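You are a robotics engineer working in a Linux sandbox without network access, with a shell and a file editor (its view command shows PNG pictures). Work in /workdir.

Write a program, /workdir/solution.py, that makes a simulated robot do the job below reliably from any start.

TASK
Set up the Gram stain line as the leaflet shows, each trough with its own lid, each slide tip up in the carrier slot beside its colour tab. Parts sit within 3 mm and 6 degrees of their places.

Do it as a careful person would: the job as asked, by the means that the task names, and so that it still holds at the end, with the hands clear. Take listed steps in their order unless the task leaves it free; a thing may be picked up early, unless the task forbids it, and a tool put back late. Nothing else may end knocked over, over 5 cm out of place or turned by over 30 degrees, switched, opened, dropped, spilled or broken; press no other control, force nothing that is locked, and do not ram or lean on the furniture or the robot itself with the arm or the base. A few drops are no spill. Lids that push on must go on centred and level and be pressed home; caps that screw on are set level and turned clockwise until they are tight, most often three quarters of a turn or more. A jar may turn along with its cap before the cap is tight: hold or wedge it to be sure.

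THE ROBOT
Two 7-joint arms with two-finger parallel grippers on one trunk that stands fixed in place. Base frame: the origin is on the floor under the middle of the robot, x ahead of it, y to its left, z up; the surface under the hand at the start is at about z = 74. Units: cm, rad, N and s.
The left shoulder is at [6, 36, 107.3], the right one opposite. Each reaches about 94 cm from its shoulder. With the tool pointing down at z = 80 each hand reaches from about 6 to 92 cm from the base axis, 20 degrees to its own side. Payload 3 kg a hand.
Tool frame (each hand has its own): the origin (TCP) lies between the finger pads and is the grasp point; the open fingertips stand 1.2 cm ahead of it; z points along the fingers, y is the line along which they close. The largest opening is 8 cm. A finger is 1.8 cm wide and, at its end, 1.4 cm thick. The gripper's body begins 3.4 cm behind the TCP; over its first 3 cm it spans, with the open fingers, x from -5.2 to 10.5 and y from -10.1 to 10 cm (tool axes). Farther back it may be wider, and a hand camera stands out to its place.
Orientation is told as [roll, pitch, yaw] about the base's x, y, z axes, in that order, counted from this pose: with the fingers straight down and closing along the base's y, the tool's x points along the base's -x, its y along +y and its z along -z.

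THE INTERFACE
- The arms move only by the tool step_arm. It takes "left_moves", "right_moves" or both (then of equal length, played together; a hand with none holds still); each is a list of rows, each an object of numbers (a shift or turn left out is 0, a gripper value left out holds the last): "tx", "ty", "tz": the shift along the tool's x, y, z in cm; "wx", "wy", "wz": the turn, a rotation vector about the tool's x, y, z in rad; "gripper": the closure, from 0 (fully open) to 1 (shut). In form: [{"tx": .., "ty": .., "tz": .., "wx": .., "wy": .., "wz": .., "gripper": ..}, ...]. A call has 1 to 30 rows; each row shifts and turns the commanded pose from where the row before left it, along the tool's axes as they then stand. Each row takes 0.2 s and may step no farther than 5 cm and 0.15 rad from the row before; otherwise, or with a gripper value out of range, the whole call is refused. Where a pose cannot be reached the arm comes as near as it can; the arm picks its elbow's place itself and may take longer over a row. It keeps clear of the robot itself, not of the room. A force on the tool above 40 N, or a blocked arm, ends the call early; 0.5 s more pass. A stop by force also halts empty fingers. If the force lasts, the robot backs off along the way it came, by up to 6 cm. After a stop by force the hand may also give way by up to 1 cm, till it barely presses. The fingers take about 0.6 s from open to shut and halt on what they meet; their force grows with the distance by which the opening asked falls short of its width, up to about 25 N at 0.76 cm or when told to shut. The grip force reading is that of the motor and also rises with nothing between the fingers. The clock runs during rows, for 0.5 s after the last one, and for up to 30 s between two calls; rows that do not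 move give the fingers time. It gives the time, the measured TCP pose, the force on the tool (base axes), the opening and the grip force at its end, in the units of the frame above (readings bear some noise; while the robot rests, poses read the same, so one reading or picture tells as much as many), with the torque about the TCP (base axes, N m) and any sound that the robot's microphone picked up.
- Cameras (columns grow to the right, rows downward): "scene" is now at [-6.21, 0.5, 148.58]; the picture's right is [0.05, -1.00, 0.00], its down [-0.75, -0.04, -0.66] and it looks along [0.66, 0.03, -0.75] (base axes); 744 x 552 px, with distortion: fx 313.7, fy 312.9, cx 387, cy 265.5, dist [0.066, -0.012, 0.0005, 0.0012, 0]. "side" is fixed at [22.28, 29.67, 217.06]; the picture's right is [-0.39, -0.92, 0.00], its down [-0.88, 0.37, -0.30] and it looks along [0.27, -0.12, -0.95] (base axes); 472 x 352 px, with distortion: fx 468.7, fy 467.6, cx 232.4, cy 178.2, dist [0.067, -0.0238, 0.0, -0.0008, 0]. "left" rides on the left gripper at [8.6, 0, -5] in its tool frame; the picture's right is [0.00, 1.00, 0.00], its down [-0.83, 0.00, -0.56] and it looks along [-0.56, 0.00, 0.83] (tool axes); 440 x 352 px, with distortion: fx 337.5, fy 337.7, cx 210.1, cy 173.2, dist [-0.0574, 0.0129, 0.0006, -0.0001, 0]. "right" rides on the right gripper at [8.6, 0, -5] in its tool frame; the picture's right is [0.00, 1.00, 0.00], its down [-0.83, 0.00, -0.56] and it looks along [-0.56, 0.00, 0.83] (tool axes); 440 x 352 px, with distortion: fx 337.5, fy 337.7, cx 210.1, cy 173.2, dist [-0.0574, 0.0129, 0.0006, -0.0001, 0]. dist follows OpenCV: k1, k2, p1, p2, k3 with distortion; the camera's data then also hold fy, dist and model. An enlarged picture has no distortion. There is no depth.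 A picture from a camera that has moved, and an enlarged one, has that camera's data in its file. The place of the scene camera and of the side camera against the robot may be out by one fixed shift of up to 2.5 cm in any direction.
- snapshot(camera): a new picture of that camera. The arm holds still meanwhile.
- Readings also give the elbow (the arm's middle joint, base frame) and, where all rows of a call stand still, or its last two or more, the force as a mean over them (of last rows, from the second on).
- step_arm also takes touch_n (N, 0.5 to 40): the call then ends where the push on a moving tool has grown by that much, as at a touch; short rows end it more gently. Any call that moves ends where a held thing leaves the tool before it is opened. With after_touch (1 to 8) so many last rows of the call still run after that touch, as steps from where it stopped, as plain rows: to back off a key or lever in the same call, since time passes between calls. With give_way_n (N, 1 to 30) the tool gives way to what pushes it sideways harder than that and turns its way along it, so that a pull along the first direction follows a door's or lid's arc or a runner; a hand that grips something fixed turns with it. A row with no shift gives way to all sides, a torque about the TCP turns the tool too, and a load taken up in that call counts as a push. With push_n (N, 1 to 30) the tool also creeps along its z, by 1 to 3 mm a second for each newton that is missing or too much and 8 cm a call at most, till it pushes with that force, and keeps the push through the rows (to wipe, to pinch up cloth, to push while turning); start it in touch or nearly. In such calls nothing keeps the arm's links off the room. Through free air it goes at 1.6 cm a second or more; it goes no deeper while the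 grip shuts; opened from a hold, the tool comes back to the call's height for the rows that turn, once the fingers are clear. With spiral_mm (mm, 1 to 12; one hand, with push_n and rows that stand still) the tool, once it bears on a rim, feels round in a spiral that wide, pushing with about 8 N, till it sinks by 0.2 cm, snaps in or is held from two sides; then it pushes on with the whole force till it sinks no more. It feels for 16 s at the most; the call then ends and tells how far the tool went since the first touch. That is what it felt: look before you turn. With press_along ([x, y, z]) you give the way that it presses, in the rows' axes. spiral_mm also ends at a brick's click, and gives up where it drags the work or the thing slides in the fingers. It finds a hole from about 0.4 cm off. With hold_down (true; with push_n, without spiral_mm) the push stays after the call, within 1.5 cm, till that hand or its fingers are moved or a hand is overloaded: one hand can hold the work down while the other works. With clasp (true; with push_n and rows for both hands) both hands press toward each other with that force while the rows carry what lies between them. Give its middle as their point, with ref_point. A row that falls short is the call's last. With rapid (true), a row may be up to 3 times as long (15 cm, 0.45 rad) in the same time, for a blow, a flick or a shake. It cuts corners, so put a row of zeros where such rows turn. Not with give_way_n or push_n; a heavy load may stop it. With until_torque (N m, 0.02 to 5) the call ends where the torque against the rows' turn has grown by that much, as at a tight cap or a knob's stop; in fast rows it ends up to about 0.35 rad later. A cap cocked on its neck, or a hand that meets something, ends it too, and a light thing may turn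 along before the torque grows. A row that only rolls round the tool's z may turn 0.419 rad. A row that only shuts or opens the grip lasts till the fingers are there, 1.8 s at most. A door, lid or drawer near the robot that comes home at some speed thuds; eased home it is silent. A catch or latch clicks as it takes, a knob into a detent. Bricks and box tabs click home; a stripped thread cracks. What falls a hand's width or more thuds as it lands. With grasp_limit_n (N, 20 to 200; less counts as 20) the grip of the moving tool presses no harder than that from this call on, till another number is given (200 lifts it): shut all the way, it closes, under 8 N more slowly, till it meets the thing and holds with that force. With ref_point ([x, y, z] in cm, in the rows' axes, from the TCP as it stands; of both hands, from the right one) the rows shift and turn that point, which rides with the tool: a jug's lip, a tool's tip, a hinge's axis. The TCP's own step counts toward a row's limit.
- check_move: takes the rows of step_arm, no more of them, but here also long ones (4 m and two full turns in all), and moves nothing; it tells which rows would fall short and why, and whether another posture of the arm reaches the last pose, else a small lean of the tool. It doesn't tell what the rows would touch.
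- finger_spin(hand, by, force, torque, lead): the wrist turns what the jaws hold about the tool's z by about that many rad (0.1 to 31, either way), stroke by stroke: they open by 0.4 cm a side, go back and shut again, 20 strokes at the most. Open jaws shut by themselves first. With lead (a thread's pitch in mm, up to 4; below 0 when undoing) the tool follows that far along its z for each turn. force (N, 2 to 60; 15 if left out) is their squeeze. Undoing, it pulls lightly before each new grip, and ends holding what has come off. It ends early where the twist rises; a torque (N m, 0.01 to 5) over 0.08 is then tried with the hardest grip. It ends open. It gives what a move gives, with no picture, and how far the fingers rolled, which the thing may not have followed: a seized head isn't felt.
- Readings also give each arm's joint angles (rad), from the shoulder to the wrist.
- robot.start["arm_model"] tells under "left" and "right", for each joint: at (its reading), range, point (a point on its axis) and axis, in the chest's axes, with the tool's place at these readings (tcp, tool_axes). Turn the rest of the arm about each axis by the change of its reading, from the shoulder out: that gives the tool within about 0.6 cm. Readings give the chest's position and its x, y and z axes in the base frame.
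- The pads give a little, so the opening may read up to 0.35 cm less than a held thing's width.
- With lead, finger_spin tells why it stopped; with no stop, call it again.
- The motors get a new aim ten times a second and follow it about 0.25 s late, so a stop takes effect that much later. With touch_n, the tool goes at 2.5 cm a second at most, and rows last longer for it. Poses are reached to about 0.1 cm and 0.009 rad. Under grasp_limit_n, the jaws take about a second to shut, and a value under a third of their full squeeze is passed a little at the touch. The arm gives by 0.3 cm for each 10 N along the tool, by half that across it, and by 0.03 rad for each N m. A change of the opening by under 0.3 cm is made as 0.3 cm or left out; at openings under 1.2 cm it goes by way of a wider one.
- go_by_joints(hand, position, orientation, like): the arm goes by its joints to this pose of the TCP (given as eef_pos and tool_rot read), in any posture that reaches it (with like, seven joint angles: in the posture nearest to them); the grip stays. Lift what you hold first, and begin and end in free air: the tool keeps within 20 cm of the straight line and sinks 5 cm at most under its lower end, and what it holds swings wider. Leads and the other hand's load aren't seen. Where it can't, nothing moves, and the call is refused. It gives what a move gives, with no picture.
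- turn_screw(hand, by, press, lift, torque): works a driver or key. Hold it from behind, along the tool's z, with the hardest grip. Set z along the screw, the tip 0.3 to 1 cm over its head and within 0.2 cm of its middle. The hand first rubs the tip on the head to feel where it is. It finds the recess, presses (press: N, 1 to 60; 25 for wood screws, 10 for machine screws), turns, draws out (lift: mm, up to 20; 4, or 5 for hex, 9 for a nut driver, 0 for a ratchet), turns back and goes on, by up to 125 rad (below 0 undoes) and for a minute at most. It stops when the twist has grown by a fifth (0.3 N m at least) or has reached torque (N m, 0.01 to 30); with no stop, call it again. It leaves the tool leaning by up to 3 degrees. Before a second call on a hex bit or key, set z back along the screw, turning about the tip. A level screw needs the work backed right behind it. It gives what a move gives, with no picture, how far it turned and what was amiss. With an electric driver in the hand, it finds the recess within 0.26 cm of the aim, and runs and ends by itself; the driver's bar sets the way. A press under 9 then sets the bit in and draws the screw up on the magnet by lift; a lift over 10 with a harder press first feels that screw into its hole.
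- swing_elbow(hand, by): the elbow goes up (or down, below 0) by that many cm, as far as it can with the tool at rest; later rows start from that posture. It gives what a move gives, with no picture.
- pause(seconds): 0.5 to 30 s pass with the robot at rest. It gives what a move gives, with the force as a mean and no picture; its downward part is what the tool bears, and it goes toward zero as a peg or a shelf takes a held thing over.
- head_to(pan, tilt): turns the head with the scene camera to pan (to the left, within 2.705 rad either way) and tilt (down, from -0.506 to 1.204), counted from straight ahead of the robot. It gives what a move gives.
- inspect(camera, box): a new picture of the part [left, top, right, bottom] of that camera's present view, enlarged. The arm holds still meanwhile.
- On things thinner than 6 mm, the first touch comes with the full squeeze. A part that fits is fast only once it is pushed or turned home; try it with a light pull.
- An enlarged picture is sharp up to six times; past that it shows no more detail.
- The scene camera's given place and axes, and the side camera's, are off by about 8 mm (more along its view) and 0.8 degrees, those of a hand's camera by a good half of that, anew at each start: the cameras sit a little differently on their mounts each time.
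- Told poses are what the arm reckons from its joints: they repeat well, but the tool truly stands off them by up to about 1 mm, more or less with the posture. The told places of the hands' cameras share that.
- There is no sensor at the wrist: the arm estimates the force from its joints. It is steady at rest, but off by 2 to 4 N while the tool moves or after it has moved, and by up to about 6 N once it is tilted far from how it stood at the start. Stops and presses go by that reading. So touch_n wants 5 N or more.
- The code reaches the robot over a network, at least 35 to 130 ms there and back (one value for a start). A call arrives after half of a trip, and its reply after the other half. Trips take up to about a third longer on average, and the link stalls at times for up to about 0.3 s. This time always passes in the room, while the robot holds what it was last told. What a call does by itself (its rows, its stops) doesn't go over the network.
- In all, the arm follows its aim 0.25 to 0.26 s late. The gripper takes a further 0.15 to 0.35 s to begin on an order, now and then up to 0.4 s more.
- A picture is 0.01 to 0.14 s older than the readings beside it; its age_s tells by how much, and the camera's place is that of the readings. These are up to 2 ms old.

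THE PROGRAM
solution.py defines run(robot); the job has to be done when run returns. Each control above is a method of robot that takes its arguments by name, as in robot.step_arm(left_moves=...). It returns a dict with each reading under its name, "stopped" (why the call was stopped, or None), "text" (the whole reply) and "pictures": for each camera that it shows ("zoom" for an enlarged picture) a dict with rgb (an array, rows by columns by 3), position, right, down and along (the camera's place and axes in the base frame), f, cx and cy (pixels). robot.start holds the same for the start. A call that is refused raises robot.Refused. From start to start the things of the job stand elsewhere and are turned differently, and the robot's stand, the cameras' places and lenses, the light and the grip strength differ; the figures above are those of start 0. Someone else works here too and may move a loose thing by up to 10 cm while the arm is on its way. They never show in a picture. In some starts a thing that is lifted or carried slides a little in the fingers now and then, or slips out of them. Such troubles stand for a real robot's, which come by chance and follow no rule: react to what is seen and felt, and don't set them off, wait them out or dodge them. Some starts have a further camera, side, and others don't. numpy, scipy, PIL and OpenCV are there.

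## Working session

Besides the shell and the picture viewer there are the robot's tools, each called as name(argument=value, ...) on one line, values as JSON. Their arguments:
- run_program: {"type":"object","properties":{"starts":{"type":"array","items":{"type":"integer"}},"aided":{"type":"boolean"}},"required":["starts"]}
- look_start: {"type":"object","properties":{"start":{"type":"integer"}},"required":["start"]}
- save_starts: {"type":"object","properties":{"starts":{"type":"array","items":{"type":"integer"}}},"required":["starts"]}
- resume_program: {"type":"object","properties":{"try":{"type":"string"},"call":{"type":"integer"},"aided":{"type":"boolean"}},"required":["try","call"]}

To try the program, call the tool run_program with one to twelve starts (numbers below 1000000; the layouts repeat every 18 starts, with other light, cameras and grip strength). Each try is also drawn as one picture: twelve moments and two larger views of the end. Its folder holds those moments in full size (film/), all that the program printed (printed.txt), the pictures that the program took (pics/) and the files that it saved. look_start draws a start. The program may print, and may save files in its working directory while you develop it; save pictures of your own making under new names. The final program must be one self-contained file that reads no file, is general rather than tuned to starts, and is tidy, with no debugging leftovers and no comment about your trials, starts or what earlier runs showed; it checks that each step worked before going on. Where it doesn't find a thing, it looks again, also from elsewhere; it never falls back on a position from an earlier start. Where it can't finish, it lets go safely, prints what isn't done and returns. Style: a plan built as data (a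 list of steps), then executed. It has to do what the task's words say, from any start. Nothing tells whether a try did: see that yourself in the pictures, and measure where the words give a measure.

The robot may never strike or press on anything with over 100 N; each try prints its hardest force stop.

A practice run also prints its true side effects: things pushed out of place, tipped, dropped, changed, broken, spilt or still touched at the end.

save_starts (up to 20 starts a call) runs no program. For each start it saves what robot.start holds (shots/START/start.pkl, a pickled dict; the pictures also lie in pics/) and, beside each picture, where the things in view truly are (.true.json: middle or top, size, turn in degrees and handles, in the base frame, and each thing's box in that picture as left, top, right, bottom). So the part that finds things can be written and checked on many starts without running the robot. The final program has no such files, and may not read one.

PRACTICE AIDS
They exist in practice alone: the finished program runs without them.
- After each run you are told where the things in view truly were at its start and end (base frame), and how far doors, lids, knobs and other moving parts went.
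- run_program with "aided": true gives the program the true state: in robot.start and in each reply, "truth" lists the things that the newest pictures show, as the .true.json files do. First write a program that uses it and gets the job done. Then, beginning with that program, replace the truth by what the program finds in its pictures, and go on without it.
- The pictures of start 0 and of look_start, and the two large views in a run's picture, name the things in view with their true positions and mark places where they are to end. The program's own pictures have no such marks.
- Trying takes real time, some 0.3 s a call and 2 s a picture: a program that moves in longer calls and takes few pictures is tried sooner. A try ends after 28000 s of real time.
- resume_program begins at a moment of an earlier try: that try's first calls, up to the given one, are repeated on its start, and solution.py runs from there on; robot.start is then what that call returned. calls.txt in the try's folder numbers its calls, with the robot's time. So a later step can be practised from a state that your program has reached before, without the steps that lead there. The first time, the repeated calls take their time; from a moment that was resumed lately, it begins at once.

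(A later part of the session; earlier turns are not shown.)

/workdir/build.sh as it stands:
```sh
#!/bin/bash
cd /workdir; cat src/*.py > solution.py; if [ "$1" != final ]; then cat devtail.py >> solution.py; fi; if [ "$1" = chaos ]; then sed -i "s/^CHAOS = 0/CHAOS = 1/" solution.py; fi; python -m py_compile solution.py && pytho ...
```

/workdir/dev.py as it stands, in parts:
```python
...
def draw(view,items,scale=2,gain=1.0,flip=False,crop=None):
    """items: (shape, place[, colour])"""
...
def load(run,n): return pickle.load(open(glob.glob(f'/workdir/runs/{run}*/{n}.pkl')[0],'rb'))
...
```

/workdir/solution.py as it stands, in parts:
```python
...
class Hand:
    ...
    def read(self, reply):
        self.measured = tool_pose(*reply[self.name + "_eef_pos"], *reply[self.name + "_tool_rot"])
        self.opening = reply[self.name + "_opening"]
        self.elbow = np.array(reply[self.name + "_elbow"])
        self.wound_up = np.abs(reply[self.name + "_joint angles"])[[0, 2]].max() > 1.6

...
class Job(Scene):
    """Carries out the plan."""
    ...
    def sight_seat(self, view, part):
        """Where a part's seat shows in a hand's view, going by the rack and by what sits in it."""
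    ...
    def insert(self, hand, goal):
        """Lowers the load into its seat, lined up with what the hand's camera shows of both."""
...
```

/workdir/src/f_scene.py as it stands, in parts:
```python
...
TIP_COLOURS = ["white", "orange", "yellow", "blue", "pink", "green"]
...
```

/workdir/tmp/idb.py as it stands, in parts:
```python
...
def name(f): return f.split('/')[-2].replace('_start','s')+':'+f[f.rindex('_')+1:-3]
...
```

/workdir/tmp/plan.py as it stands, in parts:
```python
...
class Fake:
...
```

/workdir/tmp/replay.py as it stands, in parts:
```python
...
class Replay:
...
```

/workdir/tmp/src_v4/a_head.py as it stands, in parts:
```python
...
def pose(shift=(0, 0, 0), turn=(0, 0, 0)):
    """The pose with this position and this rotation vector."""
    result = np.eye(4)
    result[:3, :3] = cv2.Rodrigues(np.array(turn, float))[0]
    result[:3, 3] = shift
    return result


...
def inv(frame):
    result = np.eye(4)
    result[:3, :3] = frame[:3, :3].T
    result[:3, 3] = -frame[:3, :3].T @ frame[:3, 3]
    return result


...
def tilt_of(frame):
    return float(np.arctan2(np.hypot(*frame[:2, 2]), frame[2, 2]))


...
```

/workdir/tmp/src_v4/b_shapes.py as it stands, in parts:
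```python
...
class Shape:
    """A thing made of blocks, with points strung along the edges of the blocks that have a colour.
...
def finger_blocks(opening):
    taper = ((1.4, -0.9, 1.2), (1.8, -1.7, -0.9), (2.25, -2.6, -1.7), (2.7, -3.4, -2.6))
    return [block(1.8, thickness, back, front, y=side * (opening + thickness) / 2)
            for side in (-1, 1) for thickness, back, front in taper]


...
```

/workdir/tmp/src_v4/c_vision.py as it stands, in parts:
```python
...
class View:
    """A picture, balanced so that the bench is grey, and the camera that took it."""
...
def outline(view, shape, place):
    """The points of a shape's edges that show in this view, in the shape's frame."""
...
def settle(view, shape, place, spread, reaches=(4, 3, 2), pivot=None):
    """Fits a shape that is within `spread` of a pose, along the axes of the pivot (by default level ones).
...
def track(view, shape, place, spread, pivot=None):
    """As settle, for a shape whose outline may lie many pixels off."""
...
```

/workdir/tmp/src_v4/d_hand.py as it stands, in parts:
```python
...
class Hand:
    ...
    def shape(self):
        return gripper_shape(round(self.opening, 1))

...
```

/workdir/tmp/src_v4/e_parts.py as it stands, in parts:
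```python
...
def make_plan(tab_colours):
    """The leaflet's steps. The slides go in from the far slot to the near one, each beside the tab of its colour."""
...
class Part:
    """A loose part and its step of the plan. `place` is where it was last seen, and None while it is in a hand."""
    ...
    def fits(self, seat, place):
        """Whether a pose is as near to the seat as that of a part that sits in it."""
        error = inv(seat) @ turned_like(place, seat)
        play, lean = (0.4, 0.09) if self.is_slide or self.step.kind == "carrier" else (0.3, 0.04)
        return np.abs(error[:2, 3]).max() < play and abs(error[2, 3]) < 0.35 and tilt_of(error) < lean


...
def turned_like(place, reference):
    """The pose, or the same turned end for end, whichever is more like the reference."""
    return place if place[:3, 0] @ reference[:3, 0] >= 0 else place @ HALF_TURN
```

```bash
cd /workdir && sed -n 84,106p runs/017_start54/log.txt | cut -c1-190; cat ov.py | head -30; ls runs/017_start54/ov | grep -E '^(0[6-9]|10|1[789]|20)' | tr '\n' ' '
```

```text
166.1 choose purple trough ('right', np.float64(4.8), '[55.54 25.36 79.76|0.000 0.524 -3.139]', '[48.04 -27.11 84.04|0.009 -1.044 2.609]') (0.3s)
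171.9   #96 r 24  [53.89, -30.79, 88.2] [0.016, -1.044, 2.597] F [0.7, -0.5, -1.0] o 5.97   
171.9     track purple [-0.05 0.01 0.02|-0.000 -0.000 0.001] 0.71
171.9     track purple [-0.07 0.07 -0.01|-0.000 0.000 0.003] 0.38
177.1   #99 r 18 {'touch_n': 7.0} [47.94, -27.05, 84.22] [0.002, -1.049, 2.618] F [0.4, -1.8, -0.8] o 5.97   
178.7   #100 r 1 {'grasp_limit_n': 200} [47.96, -27.06, 84.22] [-0.004, -1.045, 2.623] F [0.4, -2.5, -0.6] o 4.78   
178.7     settle purple [43.50 -24.49 79.53|1.863 1.570 1.340] 0.92
178.7 pick purple trough (True, '[43.50 -24.49 79.53|1.863 1.570 1.340]', '') (1.0s)
184.3   #102 r 23  [55.33, 25.46, 86.22] [0.005, 0.525, -3.133] F [0.3, -1.2, -0.4] o 4.78   
184.3     track purple [0.00 0.00 -0.02|0.000 -0.002 0.000] 0.83
184.3 check_hold right ('[59.99 25.41 80.91|-0.003 0.001 0.003]', '') (0.4s)
187.5   #104 r 11 {'touch_n': 7.0} [55.54, 25.34, 81.68] [-0.003, 0.524, -3.138] F [0.5, -0.8, 0.7] o 4.78   
187.5     track purple [0.00 0.00 -0.00|-0.000 -0.003 -0.001] 0.82
187.5 check_hold right ('[60.21 25.39 76.38|0.004 0.003 0.003]', '') (0.4s)
187.5     fit [ 0.113 -0.092 -0.054 -0.   ] [0.93]
190.9   #106 r 11 {'touch_n': 7.0} [55.52, 25.34, 79.81] [0.002, 0.541, -3.137] F [-1.3, -1.7, 5.7] o 4.78   
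192.3   #107 r 1  [55.54, 25.32, 79.8] [0.002, 0.543, -3.138] F [0.8, -1.5, 0.9] o 5.98   
194.3   #108 r 7  [51.57, 25.28, 86.4] [0.004, 0.529, -3.136] F [1.0, -1.2, -1.3] o 5.98   
194.3 release right purple trough ('[60.24 25.33 74.63|-0.001 -0.016 0.002]', '') (0.0s)
194.3     fit [ 0.112 -0.078 -0.024 -0.   ] [0.97]
194.3     track purple [0.05 -0.01 0.04|0.001 0.004 -0.006] 0.81
194.3 inspect_seat purple trough (True, '[60.14 25.37 74.56|0.000 0.000 0.003]') (0.7s)
201.9   #110 r 29  [32.03, -50.02, 104.1] [-0.002, -0.002, 0.005] F [0.1, 0.2, -0.3] o 7.98   
import sys,glob
from dev import *
run=glob.glob(f'/workdir/runs/{sys.argv[1]}*')[0]; sc=float(sys.argv[2]); fs=[]
for a in sys.argv[3:]: fs+=sorted(glob.glob(f'{run}/ov/{int(a):03d}_*'))[-1:]
ims=[Image.open(f) for f in fs]; ims=[i.resize((int(440*sc),int(i.height*440*sc/i.width)),Image.BICUBIC) for i in ims]
cat(ims,cols=min(len(ims),int(1400/(440*sc))))
062_007_track.jpg 062_008_track.jpg 085_009_track.jpg 085_010_track.jpg 088_011_settle.jpg 090_012_track.jpg 098_013_track.jpg 098_014_track.jpg 101_015_settle.jpg 103_016_track.jpg 105_017_track.jpg 109_018_track.jpg 170_041_track.jpg 173_042_track.jpg 175_043_track.jpg 177_044_track.jpg 180_045_track.jpg 182_046_track.jpg 184_047_track.jpg 187_048_track.jpg 189_049_track.jpg 192_050_track.jpg 194_051_track.jpg 196_052_track.jpg 200_053_track.jpg 206_054_track.jpg 206_055_track.jpg 209_056_settle.jpg 
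```

```bash
cd /workdir && ./py ov.py 017_start54 1.05 105 109 168 170 175 184 194 196 200
```

```text
(no output)
```

View /workdir/tmp/m0.png

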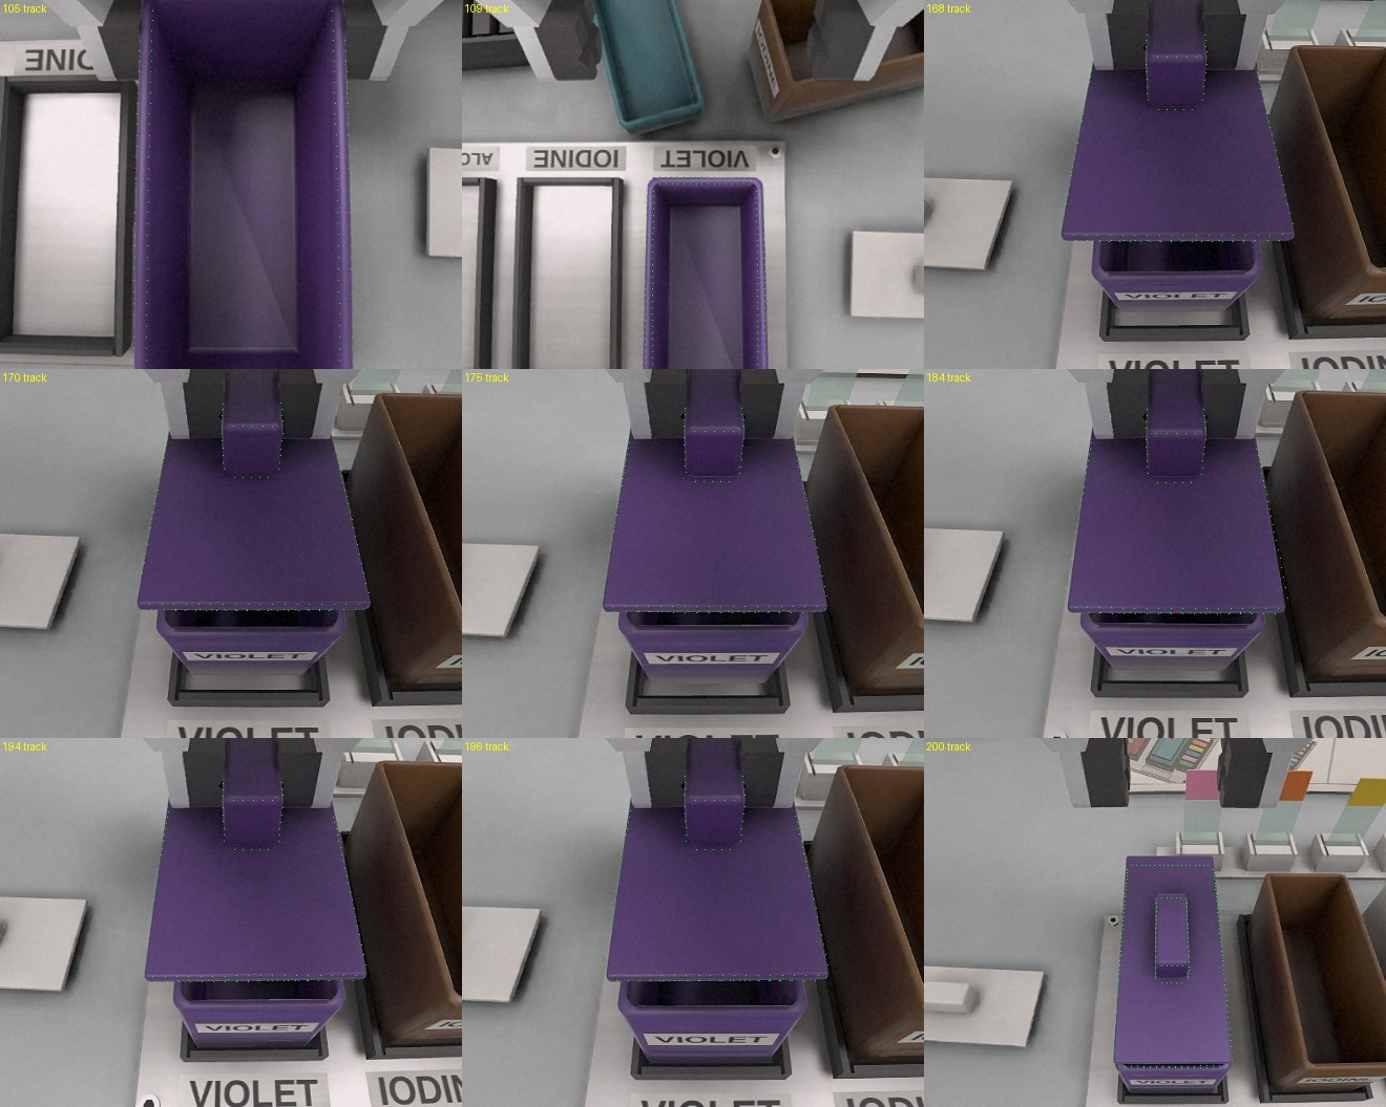

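```bash
cd /workdir && cat tmp/dumpstate.py; cat py; sed -n 1,30p tmp/a10.py; for r in runs/017_start*; do grep -B1 -h "inspect_seat" $r/log.txt | grep -v '^--' | awk '/track/{s=$NF} /inspect_seat/{printf "%s-%s:%s ", substr($3,1,2), substr($4,1,1), s}'; echo; done
```

```text
"""RUN:CALL ... -> tmp/states.pkl : the job's state when that call has returned"""
import sys,os,pickle,tempfile,base64,zlib
sys.path.insert(0,'/workdir')
from tmp.replay import *
from multiprocessing import Pool
class Stop(BaseException): pass
def one(arg):
    run,call=arg.split(':'); call=int(call)
    os.chdir(tempfile.mkdtemp()); ns={}; src=open('/workdir/runs/%s/solution.py'%run).read()
    exec(compile(src,'s','exec'),ns); ns['_draw']=lambda *a:None; ns['_log']=lambda *a:None; ns['print']=lambda *a:None
    ns['_pk']=type('x',(),dict(dump=staticmethod(lambda *a:None)))
    import glob; ids=sorted(glob.glob('/workdir/runs/%s/id_*.pk'%run)); queue=[pickle.load(open(f,'rb'))['result'] for f in ids]
    ns['Scene'].identify=lambda *a:queue.pop(0)
    jobs=[]; init=ns['Job'].__init__
    def i2(s,r): jobs.append(s); init(s,r)
    ns['Job'].__init__=i2
    class R(Replay):
        def __getattr__(s,name):
            if s.n>=call: raise Stop
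            return Replay.__getattr__(s,name)
    r=R(run)
    try: ns['run'](r)
    except Stop: pass
    j=jobs[0]; L=lambda a:None if a is None else np.asarray(a).tolist()
    st=dict(rack=L(j.rack),stand=L(j.stand),leaflet=L(j.leaflet),cams=[(L(c.correction),L(c.bench_colour)) for c in [h.camera for h in j.hands]+[j.head]],
      parts={k:(L(p.place),bool(p.seated),bool(p.lost)) for k,p in j.parts.items()},start={k:r.start[k] for k in ('chest position','arm_model','left_joint angles','right_joint angles','head pan, tilt')},
      pos=r.R[r.n][2].get('left_eef_pos'),clock=r.R[r.n][2].get('clock'))
    print(arg,r.n,r.R[r.n][0],st['clock'],[k for k,v in st['parts'].items() if not v[1]],flush=True); return st
if __name__=='__main__':
    with Pool(2) as P: S=P.map(one,sys.argv[1:],1)
    open('/workdir/tmp/states.py','w').write('_STATES = '+repr(S)+'''
_prepare = Job.prepare
_init = Job.__init__
def __init__(self, robot):
    st = min(_STATES, key=lambda s: abs(s['clock'] - robot.start['clock'])); self.st = st
    robot.start = {**robot.start, **st['start']}; robot.start['pictures'] = robot.snapshot(camera='scene')['pictures']; _init(self, robot)
def prepare(self):
    st = self.st; A = lambda a: None if a is None else np.array(a)
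    self.rack, self.stand, self.leaflet = A(st['rack']), A(st['stand']), A(st['leaflet'])
    for c, (a, b) in zip([h.camera for h in self.hands] + [self.head], st['cams']): c.correction, c.bench_colour = A(a), A(b)
    self.parts = {(s.kind, s.colour): Part(s) for s in make_plan(TIP_COLOURS)}
    for k, (pl, se, lo) in st['parts'].items(): p = self.parts[k]; p.place, p.seated, p.lost, p.dropped = A(pl), se, lo, True
Job.prepare, Job.__init__ = prepare, __init__
''')
#!/bin/bash
cd /workdir; PYTHONPATH=$PYTHONPATH:/workdir exec python "$@"
from tmp.idb import *
from multiprocessing import Pool
def one(f):
    j,part,views,d=case(f); t=time.time()
    r=j.identify(views,part,d['target'],d['guesses'])
    s=lambda r:'None' if r is None else 'ok' if error(part,r,d['truth'])[0]<.45 and abs(error(part,r,d['truth'])[1])<4 else 'err %.2f %.0f'%error(part,r,d['truth'])
    return s(r)==s(d['result'])=='ok','%s %s now %s was %s; dist %.0f tilt %s z %s (%.0fs)'%(name(f),part.name,s(r),s(d['result']),np.linalg.norm(d['target']-d['truth']['centre']),d['truth'].get('tilt'),d['truth']['centre'][2],time.time()-t)
if __name__=='__main__':
    fs=[byname(n) for n in sys.argv[1:]] if ':' in sys.argv[1] else sum([files(a) for a in sys.argv[1:]],[])
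    with Pool(2) as P:
        n=0
        for ok,r in P.imap(one,fs):
            n+=ok
            if not ok: print(r,flush=True)
        print(n,'of',len(fs),'ok both times')
pu-t:0.99 br-t:0.95 wh-t:0.99 re-t:1.00 pu-l:1.00 br-l:1.00 wh-l:0.97 re-l:1.00 te-d:0.97 bl-c:0.97 wh-s:0.96 or-s:1.00 ye-s:1.00 bl-s:1.00 pi-s:1.00 gr-s:1.00 
pu-t:0.98 br-t:0.97 wh-t:0.99 re-t:0.98 pu-l:1.00 br-l:1.00 wh-l:0.94 re-l:1.00 te-d:0.95 bl-c:0.93 wh-s:1.00 or-s:1.00 ye-s:1.00 bl-s:1.00 pi-s:1.00 gr-s:1.00 
pu-t:0.99 br-t:0.99 wh-t:0.99 re-t:0.99 pu-l:1.00 br-l:0.99 wh-l:0.95 re-l:1.00 te-d:0.99 bl-c:0.97 wh-s:0.99 or-s:1.00 ye-s:1.00 bl-s:0.99 pi-s:1.00 gr-s:0.99 
pu-t:0.99 br-t:1.00 wh-t:1.00 re-t:0.98 pu-l:1.00 br-l:0.99 wh-l:0.83 re-l:1.00 te-d:1.00 bl-c:0.97 wh-s:1.00 or-s:1.00 ye-s:1.00 bl-s:1.00 pi-s:1.00 gr-s:1.00 
pu-t:0.90 br-t:0.91 wh-t:0.98 re-t:0.95 pu-l:1.00 br-l:1.00 wh-l:0.79 re-l:1.00 te-d:1.00 bl-c:0.98 wh-s:1.00 or-s:0.99 ye-s:1.00 bl-s:1.00 pi-s:1.00 gr-s:0.99 
pu-t:1.00 br-t:0.93 wh-t:0.99 re-t:1.00 pu-l:1.00 br-l:1.00 wh-l:0.92 re-l:1.00 te-d:1.00 bl-c:0.95 wh-s:0.98 or-s:1.00 ye-s:1.00 bl-s:1.00 pi-s:0.99 gr-s:1.00 
pu-t:0.98 br-t:0.97 wh-t:0.99 re-t:1.00 pu-l:1.00 br-l:1.00 wh-l:0.99 re-l:1.00 te-d:0.98 bl-c:0.99 wh-s:1.00 or-s:1.00 ye-s:1.00 bl-s:1.00 pi-s:1.00 gr-s:1.00 
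pu-t:0.87 br-t:0.90 wh-t:0.98 re-t:1.00 pu-l:1.00 br-l:1.00 wh-l:0.87 re-l:0.99 te-d:1.00 bl-c:0.98 wh-s:1.00 or-s:1.00 ye-s:1.00 bl-s:0.99 pi-s:1.00 gr-s:0.98 
pu-t:0.98 br-t:0.98 wh-t:1.00 re-t:0.99 pu-l:1.00 br-l:1.00 wh-l:1.00 re-l:1.00 te-d:0.98 bl-c:0.93 wh-s:1.00 or-s:1.00 ye-s:1.00 bl-s:1.00 pi-s:1.00 gr-s:0.97 
pu-t:0.81 br-t:0.92 wh-t:0.99 re-t:1.00 pu-l:0.75 br-l:1.00 wh-l:0.99 re-l:1.00 te-d:1.00 bl-c:0.91 wh-s:1.00 or-s:1.00 ye-s:1.00 bl-s:1.00 pi-s:1.00 gr-s:1.00 
pu-t:0.95 br-t:0.93 wh-t:1.00 re-t:0.97 pu-l:1.00 br-l:0.99 wh-l:0.89 re-l:1.00 te-d:0.99 bl-c:0.92 wh-s:1.00 or-s:0.98 ye-s:1.00 bl-s:1.00 pi-s:0.86 gr-s:1.00 
pu-t:0.94 br-t:0.93 wh-t:0.99 re-t:0.99 pu-l:1.00 br-l:1.00 wh-l:0.97 re-l:1.00 te-d:0.96 bl-c:0.91 wh-s:1.00 or-s:1.00 ye-s:1.00 bl-s:1.00 pi-s:1.00 gr-s:1.00 
```

```bash
cd /workdir && cat tmp/idb.py | head -30; cat > tmp/dumpseat.py <<'E'
"""RUN... -> tmp/seat/RUN.pk : views of every inspect_seat and review"""
import sys,os,pickle,tempfile,glob
sys.path.insert(0,'/workdir')
from tmp.replay import *
from multiprocessing import Pool
def one(run):
    os.chdir(tempfile.mkdtemp()); ns={}; src=open('/workdir/runs/%s/solution.py'%run).read()
    exec(compile(src,'s','exec'),ns); ns['_draw']=lambda *a:None; ns['_log']=lambda *a:None; ns['print']=lambda *a:None
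    ns['_pk']=type('x',(),dict(dump=staticmethod(lambda *a:None)))
    queue=[pickle.load(open(f,'rb'))['result'] for f in sorted(glob.glob('/workdir/runs/%s/id_*.pk'%run))]
    ns['Scene'].identify=lambda *a:queue.pop(0)
    out=[]; Job=ns['Job']; old=Job.inspect_seat; oldw=Job.watch
    def ins(s,view,part):
        d=ns['_dumpview'](s,view); seat=s.sight_seat(view,part); old(s,view,part)
        out.append(dict(what='seat',view=d,key=(part.step.kind,part.step.colour),seat=seat,n=r.n,ok=part.seated,rack=s.rack))
    def watch(s,f,*a):
        v=oldw(s,f,*a)
        if a==(9,24,10): out.append(dict(what='review',view=ns['_dumpview'](s,v),n=r.n,rack=s.rack))
        return v
    Job.inspect_seat=ins; Job.watch=watch
    r=Replay(run); ns['run'](r)
    pickle.dump(out,open('/workdir/tmp/seat/%s.pk'%run,'wb')); print(run,len(out),r.n,flush=True)
if __name__=='__main__':
    os.makedirs('/workdir/tmp/seat',exist_ok=True)
    with Pool(2) as P: P.map(one,sys.argv[1:],1)
E
time ./py tmp/dumpseat.py 017_start54 $(ls runs | grep 017_ | grep -v start54) 2>&1 | tail -14
```

```text
"""offline identification on the dumped views"""
from dev import *
setup(globals())
class Fake:
    Refused=KeyError
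    start=start(0)
def case(f):
    d=pickle.load(open(f,'rb')); j=Job(Fake()); j.rack=d['rack']
    j.parts={(s.kind,s.colour):Part(s) for s in make_plan(TIP_COLOURS)}
    views=[]
    for dv in d['views']:
        v=View.__new__(View); v.__dict__.update(dv); v.rgb=dv['rgb'].astype(np.float32); v.blurred={}
        v.things=[(globals()[t] if isinstance(t,str) else j.parts[t].shape if isinstance(t,tuple) else Shape(finger_blocks(t)),pl) for t,pl in dv['things']]
        for t,pl in dv['things']:
            if isinstance(t,tuple): j.parts[t].place=pl
        views.append(v)
    return j,j.parts[d['key']],views,d
def files(pat='*'): return sorted(glob.glob('/workdir/runs/%s/id_*.pk'%pat))
def name(f): return f.split('/')[-2].replace('_start','s')+':'+f[f.rindex('_')+1:-3]
def byname(n):
    r,k=n.split(':'); a,b=r.split('s'); return '/workdir/runs/%s_start%s/id_%03d.pk'%(a,b,int(k))
def error(part,place,t): return np.linalg.norm((place@part.shape.middle)[:3,3]-t['centre']), np.degrees(tilt_of(place))-t.get('tilt',0)
if __name__=='__main__':
    ims=[]
    for n in sys.argv[1:]:
        j,part,views,d=case(byname(n)); print(n,d['truth'])
        ims+=[draw(v,[(part.shape,d['result'])] if d['result'] is not None else [],1,1.3,flip=True) for v in views]+[Image.new('RGB',(10,10))]*(4-len(views))
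    cat(ims,cols=4)
017_start45 17 359
017_start54 17 396
017_start46 17 382
017_start47 17 335
017_start48 17 310
017_start49 17 334
017_start50 17 311
017_start51 17 307
017_start52 17 356
017_start53 17 391
017_start55 17 368
017_start56 17 338
real	9m14.429s
user	17m46.904s
sys	0m14.901s
```

```bash
cd /workdir && ./build.sh && cat > tmp/s1.py <<'E'
from tmp.idb import *
from multiprocessing import Pool
def load(f):
    res=[]
    for d in pickle.load(open(f,'rb')):
        j=Job(Fake()); j.rack=d['rack']; j.parts={(s.kind,s.colour):Part(s) for s in make_plan(TIP_COLOURS)}
        dv=d['view']; v=View.__new__(View); v.__dict__.update(dv); v.rgb=dv['rgb'].astype(np.float32); v.blurred={}
        v.things=[(globals()[t] if isinstance(t,str) else j.parts[t].shape if isinstance(t,tuple) else Shape(finger_blocks(t)),pl) for t,pl in dv['things']]
        for t,pl in dv['things']:
            if isinstance(t,tuple): j.parts[t].place=pl
        res.append((j,v,d))
    return res
def hangings(part,seat):
    out=[]; e=part.kind.entry; L,W=part.shape.size[:2]
    for s in (-1,1):
        out.append(seat@pose((s*.5*e,0,e/2),(0,-s*e/L,0)))
        out.append(seat@pose((0,s*.5*e,e/2),(s*e/W,0,0)))
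    return out
def err(seat,p):
    e=inv(seat)@turned_like(p,seat); return '%.2f %.2f %.2f t%.3f'%(*e[:3,3],tilt_of(e))
def one(f):
    o=[]
    for j,v,d in load(f):
        if d['what']!='seat' or d['key'][0]=='slide': continue
        part=j.parts[d['key']]; seat=d['seat']
        p0,s0=track(v,part.shape,seat,(0.15,0.15,0.15,0.02,0.02,0.02))
        alts=[settle(v,part.shape,h,(0.4,0.3,0.2,0.04,0.03,0.02),(8,5,3,2)) for h in hangings(part,seat)]
        bad=[a for a in alts if not part.fits(seat,a[0])]
        p1,s1=max(bad,key=lambda a:a[1]) if bad else (seat,0)
        if s1>s0-.12: o.append('%s %s %.2f (%s) alt %.2f (%s)'%(f[-5:-3],part.name,s0,err(seat,p0),s1,err(seat,p1)))
    return o
if __name__=='__main__':
    with Pool(2) as P:
        for o in P.imap(one,sorted(glob.glob('/workdir/tmp/seat/*.pk'))): print(*o,sep='\n') if o else 0
E
time ./py tmp/s1.py
```

```text
45 purple lid 1.00 (0.05 -0.01 -0.08 t0.004) alt 0.93 (0.00 -0.07 0.03 t0.074)
45 red lid 1.00 (0.04 0.03 -0.08 t0.003) alt 0.94 (-0.02 0.10 0.07 t0.075)
46 purple lid 1.00 (0.01 0.01 -0.05 t0.002) alt 0.89 (-0.05 0.07 0.05 t0.067)
46 brown lid 1.00 (0.01 -0.02 -0.09 t0.005) alt 0.92 (-0.04 0.04 0.01 t0.068)
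46 red lid 1.00 (0.01 0.03 -0.11 t0.004) alt 0.95 (-0.04 0.09 0.00 t0.063)
47 brown lid 1.00 (-0.00 -0.02 -0.11 t0.005) alt 0.90 (-0.05 0.04 -0.00 t0.068)
47 red lid 1.00 (0.03 -0.07 -0.09 t0.002) alt 0.93 (-0.03 -0.01 0.05 t0.072)
47 teal drip pan 0.99 (0.02 0.08 -0.05 t0.004) alt 0.93 (-0.07 0.22 0.37 t0.096)
48 brown lid 0.99 (0.01 0.03 -0.07 t0.003) alt 0.90 (-0.05 0.10 0.07 t0.076)
48 white lid 0.83 (-0.06 0.21 0.20 t0.013) alt 0.82 (-0.06 0.34 0.29 t0.054)
48 red lid 1.00 (-0.04 -0.02 -0.10 t0.003) alt 0.93 (-0.11 -0.08 0.06 t0.070)
49 purple trough 0.90 (-0.00 0.03 -0.06 t0.006) alt 0.86 (0.19 0.02 0.08 t0.041)
49 purple lid 1.00 (-0.03 -0.01 -0.07 t0.004) alt 0.88 (-0.12 -0.08 0.08 t0.083)
49 white lid 0.79 (-0.03 0.13 0.22 t0.007) alt 0.76 (0.00 0.15 0.31 t0.042)
49 teal drip pan 1.00 (0.02 0.01 0.00 t0.002) alt 0.89 (0.01 -0.34 0.56 t0.259)
50 purple lid 1.00 (0.04 -0.02 -0.06 t0.002) alt 0.94 (-0.01 -0.08 0.03 t0.062)
50 brown lid 1.00 (-0.08 0.01 -0.08 t0.001) alt 0.92 (-0.16 0.08 0.03 t0.068)
50 red lid 1.00 (-0.01 0.06 -0.05 t0.008) alt 0.94 (-0.15 0.01 0.24 t0.044)
51 brown lid 1.00 (0.04 -0.03 -0.06 t0.003) alt 0.88 (0.01 -0.09 0.03 t0.065)
51 red lid 1.00 (-0.00 0.03 -0.07 t0.003) alt 0.93 (-0.07 0.09 0.07 t0.070)
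51 teal drip pan 0.98 (-0.05 -0.03 -0.07 t0.003) alt 0.86 (-0.14 0.04 0.31 t0.096)
51 black carrier 0.99 (0.09 -0.07 0.06 t0.004) alt 0.98 (-1.30 -0.12 0.91 t0.190)
52 purple lid 1.00 (0.04 -0.04 -0.04 t0.002) alt 0.93 (-0.03 0.03 0.12 t0.070)
52 black carrier 0.98 (-0.02 -0.01 0.05 t0.001) alt 0.96 (-0.41 -0.02 0.95 t0.190)
54 purple trough 0.81 (0.05 -0.01 0.04 t0.004) alt 0.98 (0.66 -0.01 0.49 t0.108)
54 purple lid 0.75 (0.14 0.11 0.11 t0.003) alt 0.93 (0.38 0.12 0.28 t0.073)
54 red lid 1.00 (-0.00 0.02 -0.10 t0.001) alt 0.89 (-0.06 -0.05 0.04 t0.074)
54 teal drip pan 1.00 (-0.03 0.04 -0.08 t0.002) alt 0.90 (-0.10 0.13 0.26 t0.081)
56 purple lid 1.00 (-0.00 0.01 -0.04 t0.004) alt 0.93 (-0.04 -0.05 0.05 t0.072)
56 brown lid 1.00 (-0.01 -0.01 -0.10 t0.001) alt 0.90 (-0.07 0.06 0.02 t0.069)
56 red lid 1.00 (-0.03 0.04 -0.12 t0.002) alt 0.92 (-0.12 -0.03 0.02 t0.067)
real	0m44.068s
user	1m23.025s
sys	0m1.255s
```

```bash
cd /workdir && cat > tmp/s2.py <<'E'
from tmp.s1 import *
def one2(f):
    o=[]
    for j,v,d in load(f):
        if d['what']!='review': continue
        line=f[-5:-3]+' '
        for part in j.parts.values():
            seat=part.place; w=outline(v,part.shape,seat).worth.sum()
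            p0,s0=settle(v,part.shape,seat,(0.15,0.15,0.15,0.01,0.01,0.01))
            s1=0
            if not part.is_slide:
                alts=[settle(v,part.shape,h,(0.4,0.3,0.2,0.04,0.03,0.02),(8,5,3,2)) for h in hangings(part,seat)]
                bad=[a for a in alts if not part.fits(seat,a[0])]
                p1,s1=max(bad,key=lambda a:a[1]) if bad else (seat,0)
            line+='%s%s %d/%d%s '%(part.name[0],part.step.kind[0],100*s0,100*s1,'!' if s1>s0 or not part.fits(seat,p0) else '')+('(w%d) '%w if w<13 else '')
        o.append(line)
        if '54' in f: cat([draw(v,[(p.shape,p.place) for p in j.parts.values()],1,1.5)],cols=1)
    return o
if __name__=='__main__':
    with Pool(2) as P:
        for o in P.imap(one2,sorted(glob.glob('/workdir/tmp/seat/*.pk'))): print(*o,sep='\n') if o else 0
E
time ./py tmp/s2.py
```

```text
45 pt 72/78! bt 66/70! wt 63/71! rt 78/83! pl 84/85! bl 81/83! wl 77/79! rl 81/84! td 79/90! bc 72/87! ws 81/0 os 93/0 ys 80/0 bs 89/0 ps 100/0 gs 96/0 
46 pt 73/64 bt 80/79 wt 63/77! rt 76/82! pl 85/89! bl 85/91! wl 80/78 rl 87/87! td 78/70 bc 80/73 ws 97/0 os 97/0 ys 97/0 bs 96/0 ps 94/0 gs 97/0 
47 pt 70/76! bt 68/73! wt 65/78! rt 77/82! pl 86/79 bl 82/87! wl 79/81! rl 82/86! td 79/76 bc 80/80 ws 95/0 os 98/0 ys 99/0 bs 98/0 ps 95/0 gs 97/0 
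48 pt 76/71 bt 78/77 wt 60/68! rt 78/65 pl 82/84! bl 86/90! wl 79/83! rl 84/88! td 73/70 bc 86/75 ws 95/0 os 97/0 ys 95/0 bs 92/0 ps 97/0 gs 96/0 
49 pt 77/70 bt 78/85! wt 67/81! rt 80/63 pl 87/87 bl 85/82 wl 78/84! rl 86/87! td 77/71 bc 82/88! ws 95/0 os 96/0 ys 96/0 bs 91/0 ps 97/0 gs 93/0 
50 pt 77/73 bt 71/63 wt 69/82! rt 83/76 pl 85/86! bl 89/87 wl 74/78! rl 84/87! td 78/88! bc 79/88! ws 90/0 os 88/0 ys 83/0 bs 93/0 ps 89/0 gs 94/0 
51 pt 71/73! bt 68/66 wt 63/69! rt 80/75 pl 84/81 bl 88/81 wl 78/78! rl 85/81 td 81/87! bc 79/94! ws 84/0 os 95/0 ys 99/0 bs 93/0 ps 92/0 gs 95/0 
52 pt 73/71 bt 73/73! wt 65/80! rt 76/73 pl 87/85 bl 88/90! wl 79/78 rl 86/85 td 76/68 bc 90/77 ws 96/0 os 97/0 ys 93/0 bs 94/0 ps 96/0 gs 96/0 
53 pt 74/77! bt 71/75! wt 62/79! rt 77/70 pl 83/81 bl 84/88! wl 79/74 rl 84/84 td 76/86! bc 73/90! ws 74/0 os 97/0 ys 100/0 bs 89/0 ps 82/0 gs 96/0 
54 pt 65/71! bt 71/70 wt 66/81! rt 81/75 pl 68/86! bl 86/86 wl 77/77! rl 81/83! td 79/88! bc 75/92! ws 87/0 os 95/0 ys 85/0 bs 97/0 ps 100/0 gs 97/0 
55 pt 72/63 bt 78/82! wt 65/79! rt 74/61 pl 84/85! bl 78/79! wl 80/83! rl 84/84! td 77/74 bc 81/89! ws 94/0 os 96/0 ys 97/0 bs 89/0 ps 93/0 gs 96/0 
56 pt 73/76! bt 65/81! wt 67/88! rt 80/60 pl 87/89! bl 85/87! wl 79/82! rl 84/87! td 79/78 bc 79/84! ws 86/0 os 97/0 ys 93/0 bs 96/0 ps 94/0 gs 96/0 
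real	0m45.479s
user	1m23.702s
sys	0m1.117s
```

View /workdir/tmp/m0.png

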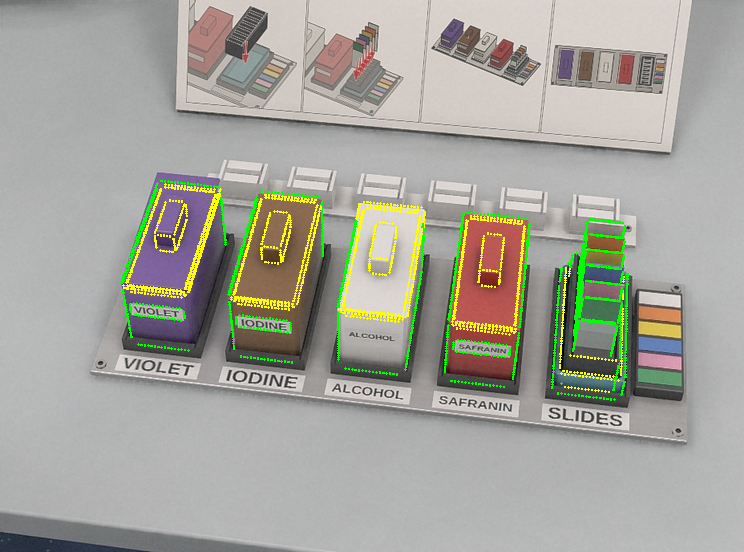

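```bash
cd /workdir && for s in 48 52; do awk '/choose black carrier/{p=1} p{print} /inspect_seat black/{if(p)exit}' runs/017_start$s/log.txt | cut -c1-170; grep -h "release.*slide" runs/017_start$s/log.txt | cut -c1-100; done
```

```text
343.3 choose black carrier ('right', 3.6, '[56.22 -20.15 78.41|0.000 -0.200 0.004]', '[44.20 -17.59 77.61|-0.000 -0.200 1.571]') (5.0s)
347.5   #199 r 16  [44.12, -19.28, 85.44] [0.0, -0.197, 1.58] F [-0.7, -1.3, 0.3] o 4.37   
347.5     track black [0.14 -0.11 -0.02|0.000 0.000 -0.002] 1.00
347.5     track black [0.14 0.19 -0.02|-0.000 0.000 -0.003] 1.00
352.2   #202 r 17 {'touch_n': 7.0} [44.27, -17.46, 77.68] [0.0, -0.199, 1.571] F [-0.6, -0.5, 1.0] o 4.37   
353.9   #203 r 1 {'grasp_limit_n': 200} [44.27, -17.48, 77.65] [0.0, -0.199, 1.571] F [-0.3, -0.7, 1.1] o 3.54   
353.9     settle black [44.31 -13.45 74.01|-0.001 -0.000 1.572] 0.96
353.9 pick black carrier (True, '[44.31 -13.45 74.01|-0.001 -0.000 1.572]', '') (0.8s)
359.0   #205 r 21  [56.14, -20.25, 87.69] [-0.004, -0.201, 0.002] F [0.6, -0.8, -0.5] o 3.54   
359.0     track black [0.00 0.00 -0.01|0.000 -0.002 0.000] 0.96
359.0 check_hold right ('[60.18 -20.17 84.03|-0.003 -0.002 0.002]', '') (0.1s)
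362.8   #207 r 15 {'touch_n': 7.0} [56.23, -20.24, 81.2] [0.007, -0.2, -0.002] F [0.2, -1.8, 1.1] o 3.54   
362.8     track black [-0.00 0.00 -0.01|0.000 -0.002 0.000] 0.81
362.8 check_hold right ('[60.27 -20.14 77.54|0.006 -0.002 0.002]', '') (0.4s)
362.8     fit [ 0.05   0.154 -0.043 -0.001] [0.93 0.   0.   0.   1.   0.76]
367.5   #209 r 15 {'touch_n': 7.0} [56.26, -20.01, 78.56] [-0.002, -0.199, 0.0] F [0.5, -1.4, 1.1] o 3.54 the force on the tool changed by  
368.7   #210 r 1  [56.19, -20.05, 78.55] [-0.002, -0.199, 0.002] F [1.3, -0.5, 0.1] o 4.33   
370.6   #211 r 7  [54.6, -20.03, 86.34] [-0.002, -0.199, 0.002] F [0.6, -0.4, -0.7] o 4.33   
370.6 release right black carrier ('[60.25 -20.02 74.94|-0.002 0.000 -0.000]', '') (0.0s)
370.6     fit [ 0.07   0.132 -0.036 -0.001] [0.88 0.   0.   0.17 0.98 0.89]
370.6     track black [-0.09 -0.05 0.03|0.002 -0.002 -0.000] 0.97
370.6 inspect_seat black carrier (True, '[60.22 -20.14 74.86|0.000 0.000 0.004]') (0.7s)
392.8 release right white slide ('[64.03 -20.12 75.31|-0.005 -0.001 0.018]', '') (0.0s)
420.4 release right orange slide ('[62.52 -20.13 75.34|-0.003 0.004 0.023]', '') (0.0s)
444.5 release right yellow slide ('[60.95 -20.15 75.30|-0.002 -0.004 -0.010]', '') (0.0s)
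467.9 release right blue slide ('[59.52 -20.30 75.34|-0.005 -0.002 0.016]', '') (0.0s)
500.5 release left pink slide ('[57.98 -20.46 75.23|-0.003 0.002 -0.004]', '') (0.0s)
532.9 release right green slide ('[56.48 -20.30 75.34|0.001 0.005 -0.009]', '') (0.0s)
450.7 choose black carrier ('right', 3.6, '[51.33 -20.03 78.37|0.000 -0.200 0.001]', '[42.92 -20.87 77.57|0.000 -0.200 1.589]') (5.0s)
454.8   #248 r 16  [43.08, -22.48, 85.48] [0.0, -0.197, 1.594] F [0.2, 0.1, -1.3] o 4.4   
454.8     track black [-0.07 0.22 -0.06|-0.000 0.000 0.004] 1.00
454.8     track black [0.36 -0.09 -0.06|-0.000 0.000 -0.024] 1.00
459.6   #251 r 17 {'touch_n': 7.0} [42.83, -20.97, 77.6] [0.0, -0.197, 1.594] F [0.1, -0.7, -0.8] o 4.4   
461.3   #252 r 1 {'grasp_limit_n': 200} [42.82, -20.98, 77.59] [0.0, -0.199, 1.592] F [0.1, -0.8, -0.7] o 3.51   
461.3     settle black [42.62 -16.97 73.92|0.000 0.000 1.591] 0.90
461.3 pick black carrier (True, '[42.62 -16.97 73.92|0.000 0.000 1.591]', '') (0.9s)
466.6   #254 r 21  [51.4, -20.12, 87.68] [0.002, -0.203, 0.007] F [-0.7, 0.4, -2.6] o 3.51   
466.6     track black [0.02 0.01 -0.03|-0.001 -0.010 0.000] 0.92
466.6 check_hold right ('[55.36 -20.05 84.02|0.003 -0.004 0.006]', '') (0.1s)
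470.4   #256 r 15 {'touch_n': 7.0} [51.38, -19.98, 81.08] [0.001, -0.192, -0.002] F [0.1, 0.1, -2.5] o 3.51   
470.4     track black [0.00 0.00 -0.03|-0.000 -0.003 0.000] 0.71
470.4 check_hold right ('[55.31 -19.98 77.42|0.003 0.005 -0.002]', '') (0.5s)
470.4     fit [-0.244 -0.009 -0.081 -0.   ] [0.91 0.   0.   0.   0.1  0.86]
475.4   #258 r 16 {'touch_n': 7.0} [51.13, -20.13, 78.47] [0.002, -0.201, -0.002] F [0.7, -1.4, 0.0] o 3.51 the force on the tool changed by  
476.9   #259 r 1  [51.13, -20.13, 78.47] [0.002, -0.201, -0.002] F [0.6, -1.3, -0.6] o 4.33   
478.8   #260 r 7  [49.55, -20.03, 86.3] [0.0, -0.201, -0.002] F [-1.3, -0.6, -1.5] o 4.33   
478.8 release right black carrier ('[55.16 -20.09 74.85|0.002 -0.001 -0.002]', '') (0.0s)
478.8     fit [-0.27  -0.031 -0.067 -0.001] [0.87 0.   0.   0.09 0.99 0.92]
478.8     track black [-0.02 -0.01 0.05|0.001 0.001 0.003] 0.98
478.8 inspect_seat black carrier (True, '[55.33 -20.02 74.82|0.000 0.000 0.001]') (0.7s)
501.5 release right white slide ('[58.85 -20.17 75.26|-0.006 0.005 0.001]', '') (0.0s)
527.7 release right orange slide ('[57.44 -20.13 75.29|0.002 0.001 -0.004]', '') (0.0s)
553.0 release right yellow slide ('[55.88 -20.16 75.25|0.001 0.002 -0.006]', '') (0.0s)
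576.9 release right blue slide ('[54.37 -20.10 75.29|-0.000 -0.001 0.016]', '') (0.0s)
608.4 release left pink slide ('[52.97 -20.22 75.53|0.000 0.001 -0.008]', '') (0.0s)
640.3 release right green slide ('[51.45 -20.30 75.30|-0.002 0.002 0.001]', '') (0.0s)
```

```bash
cd /workdir && cat > tmp/c1.py <<'E'
import sys,glob,pickle,numpy as np
for f in sorted(glob.glob('/workdir/runs/%s_*/rec.pk'%sys.argv[1])):
    R=[];h=open(f,'rb')
    try:
        while 1: R.append(pickle.load(h))
    except EOFError: pass
    T={};out=[];last=None
    for name,kw,rep in R[1:]:
        for t in rep.get('truth',()): T[t['name']]=t
        if 'slide carrier' in T and 'drip pan' in T:
            c,p=T['slide carrier'],T['drip pan']; d=np.subtract(c['centre'],p['centre'])
            if abs(d[:2]).max()<.6 and d[2]<1.2:
                n=sum(1 for k,t in T.items() if k.endswith('slide') and abs(t['centre'][1]-c['centre'][1])<.6 and abs(t['centre'][0]-c['centre'][0])<4.3 and t['centre'][2]<79.5)
                s='%d:%+.2f,%+.2f'%(n,d[0],d[1])
                if s!=last: out.append(s)
                last=s
    print(f.split('/')[3][-7:],*out)
E
./py tmp/c1.py 012 | cut -c1-250
```

```text
start19
start20 0:-0.10,-0.10 1:-0.10,-0.10 2:-0.10,-0.30 3:-0.20,-0.20 3:-0.20,-0.30 4:-0.10,+0.00 5:-0.10,-0.10 5:-0.10,+0.00 6:-0.10,+0.00
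start21 0:+0.10,+0.00 1:+0.20,-0.20 2:+0.10,-0.30 3:+0.10,-0.30 4:+0.00,-0.30 5:-0.10,-0.20 6:+0.00,-0.10
start22 0:+0.10,-0.10 0:+0.00,+0.00 0:-0.10,+0.00 1:-0.10,+0.20 2:-0.10,+0.30 3:+0.10,+0.20 4:+0.10,+0.20 5:+0.10,+0.00 6:+0.10,+0.10 6:+0.00,+0.10
start23 0:+0.10,+0.00 0:+0.00,+0.00 1:+0.00,+0.10 2:-0.20,+0.00 2:-0.20,+0.10 2:-0.20,+0.00 3:-0.10,-0.10 4:-0.20,+0.00 4:-0.10,+0.00 5:-0.10,+0.00 6:-0.10,+0.00
start25 0:-0.10,+0.00 1:-0.10,+0.00 2:+0.00,+0.00 3:-0.10,+0.00 3:-0.10,+0.10 4:-0.10,+0.10 5:-0.10,+0.10 6:+0.10,+0.10
start27 0:+0.00,+0.00 0:-0.10,+0.00 1:+0.00,+0.00 2:-0.10,-0.20 3:-0.10,-0.20 4:-0.10,-0.20 5:-0.10,-0.20 6:-0.10,-0.20
start28 0:+0.00,-0.10 1:+0.10,-0.10 2:+0.10,+0.00 3:+0.00,+0.00 3:-0.10,+0.00 4:-0.20,+0.00 5:-0.20,+0.00 6:-0.10,+0.00
start29 0:-0.20,-0.20 0:-0.20,-0.30 0:-0.10,-0.30 0:-0.10,-0.20 1:+0.10,-0.20 2:-0.10,-0.30 3:-0.10,-0.30 4:+0.00,-0.10 5:+0.00,-0.20 6:+0.10,-0.10
start30 0:-0.10,-0.10 0:-0.20,+0.20 0:-0.10,+0.20 1:+0.10,+0.20 2:+0.10,+0.20 3:+0.00,+0.20 4:+0.10,+0.20 5:+0.10,+0.00 6:+0.00,+0.00 6:-0.10,+0.10
start42 0:+0.10,+0.10 1:+0.00,+0.10 2:+0.00,+0.10 3:+0.00,+0.10 4:+0.00,+0.10 5:-0.10,+0.10 6:-0.10,+0.00 6:-0.10,+0.10
start44 0:+0.00,+0.00 1:+0.00,-0.10 2:+0.10,-0.20 3:+0.10,-0.10 4:+0.20,+0.00 4:+0.10,+0.00 5:+0.10,-0.10 6:+0.00,-0.10
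```

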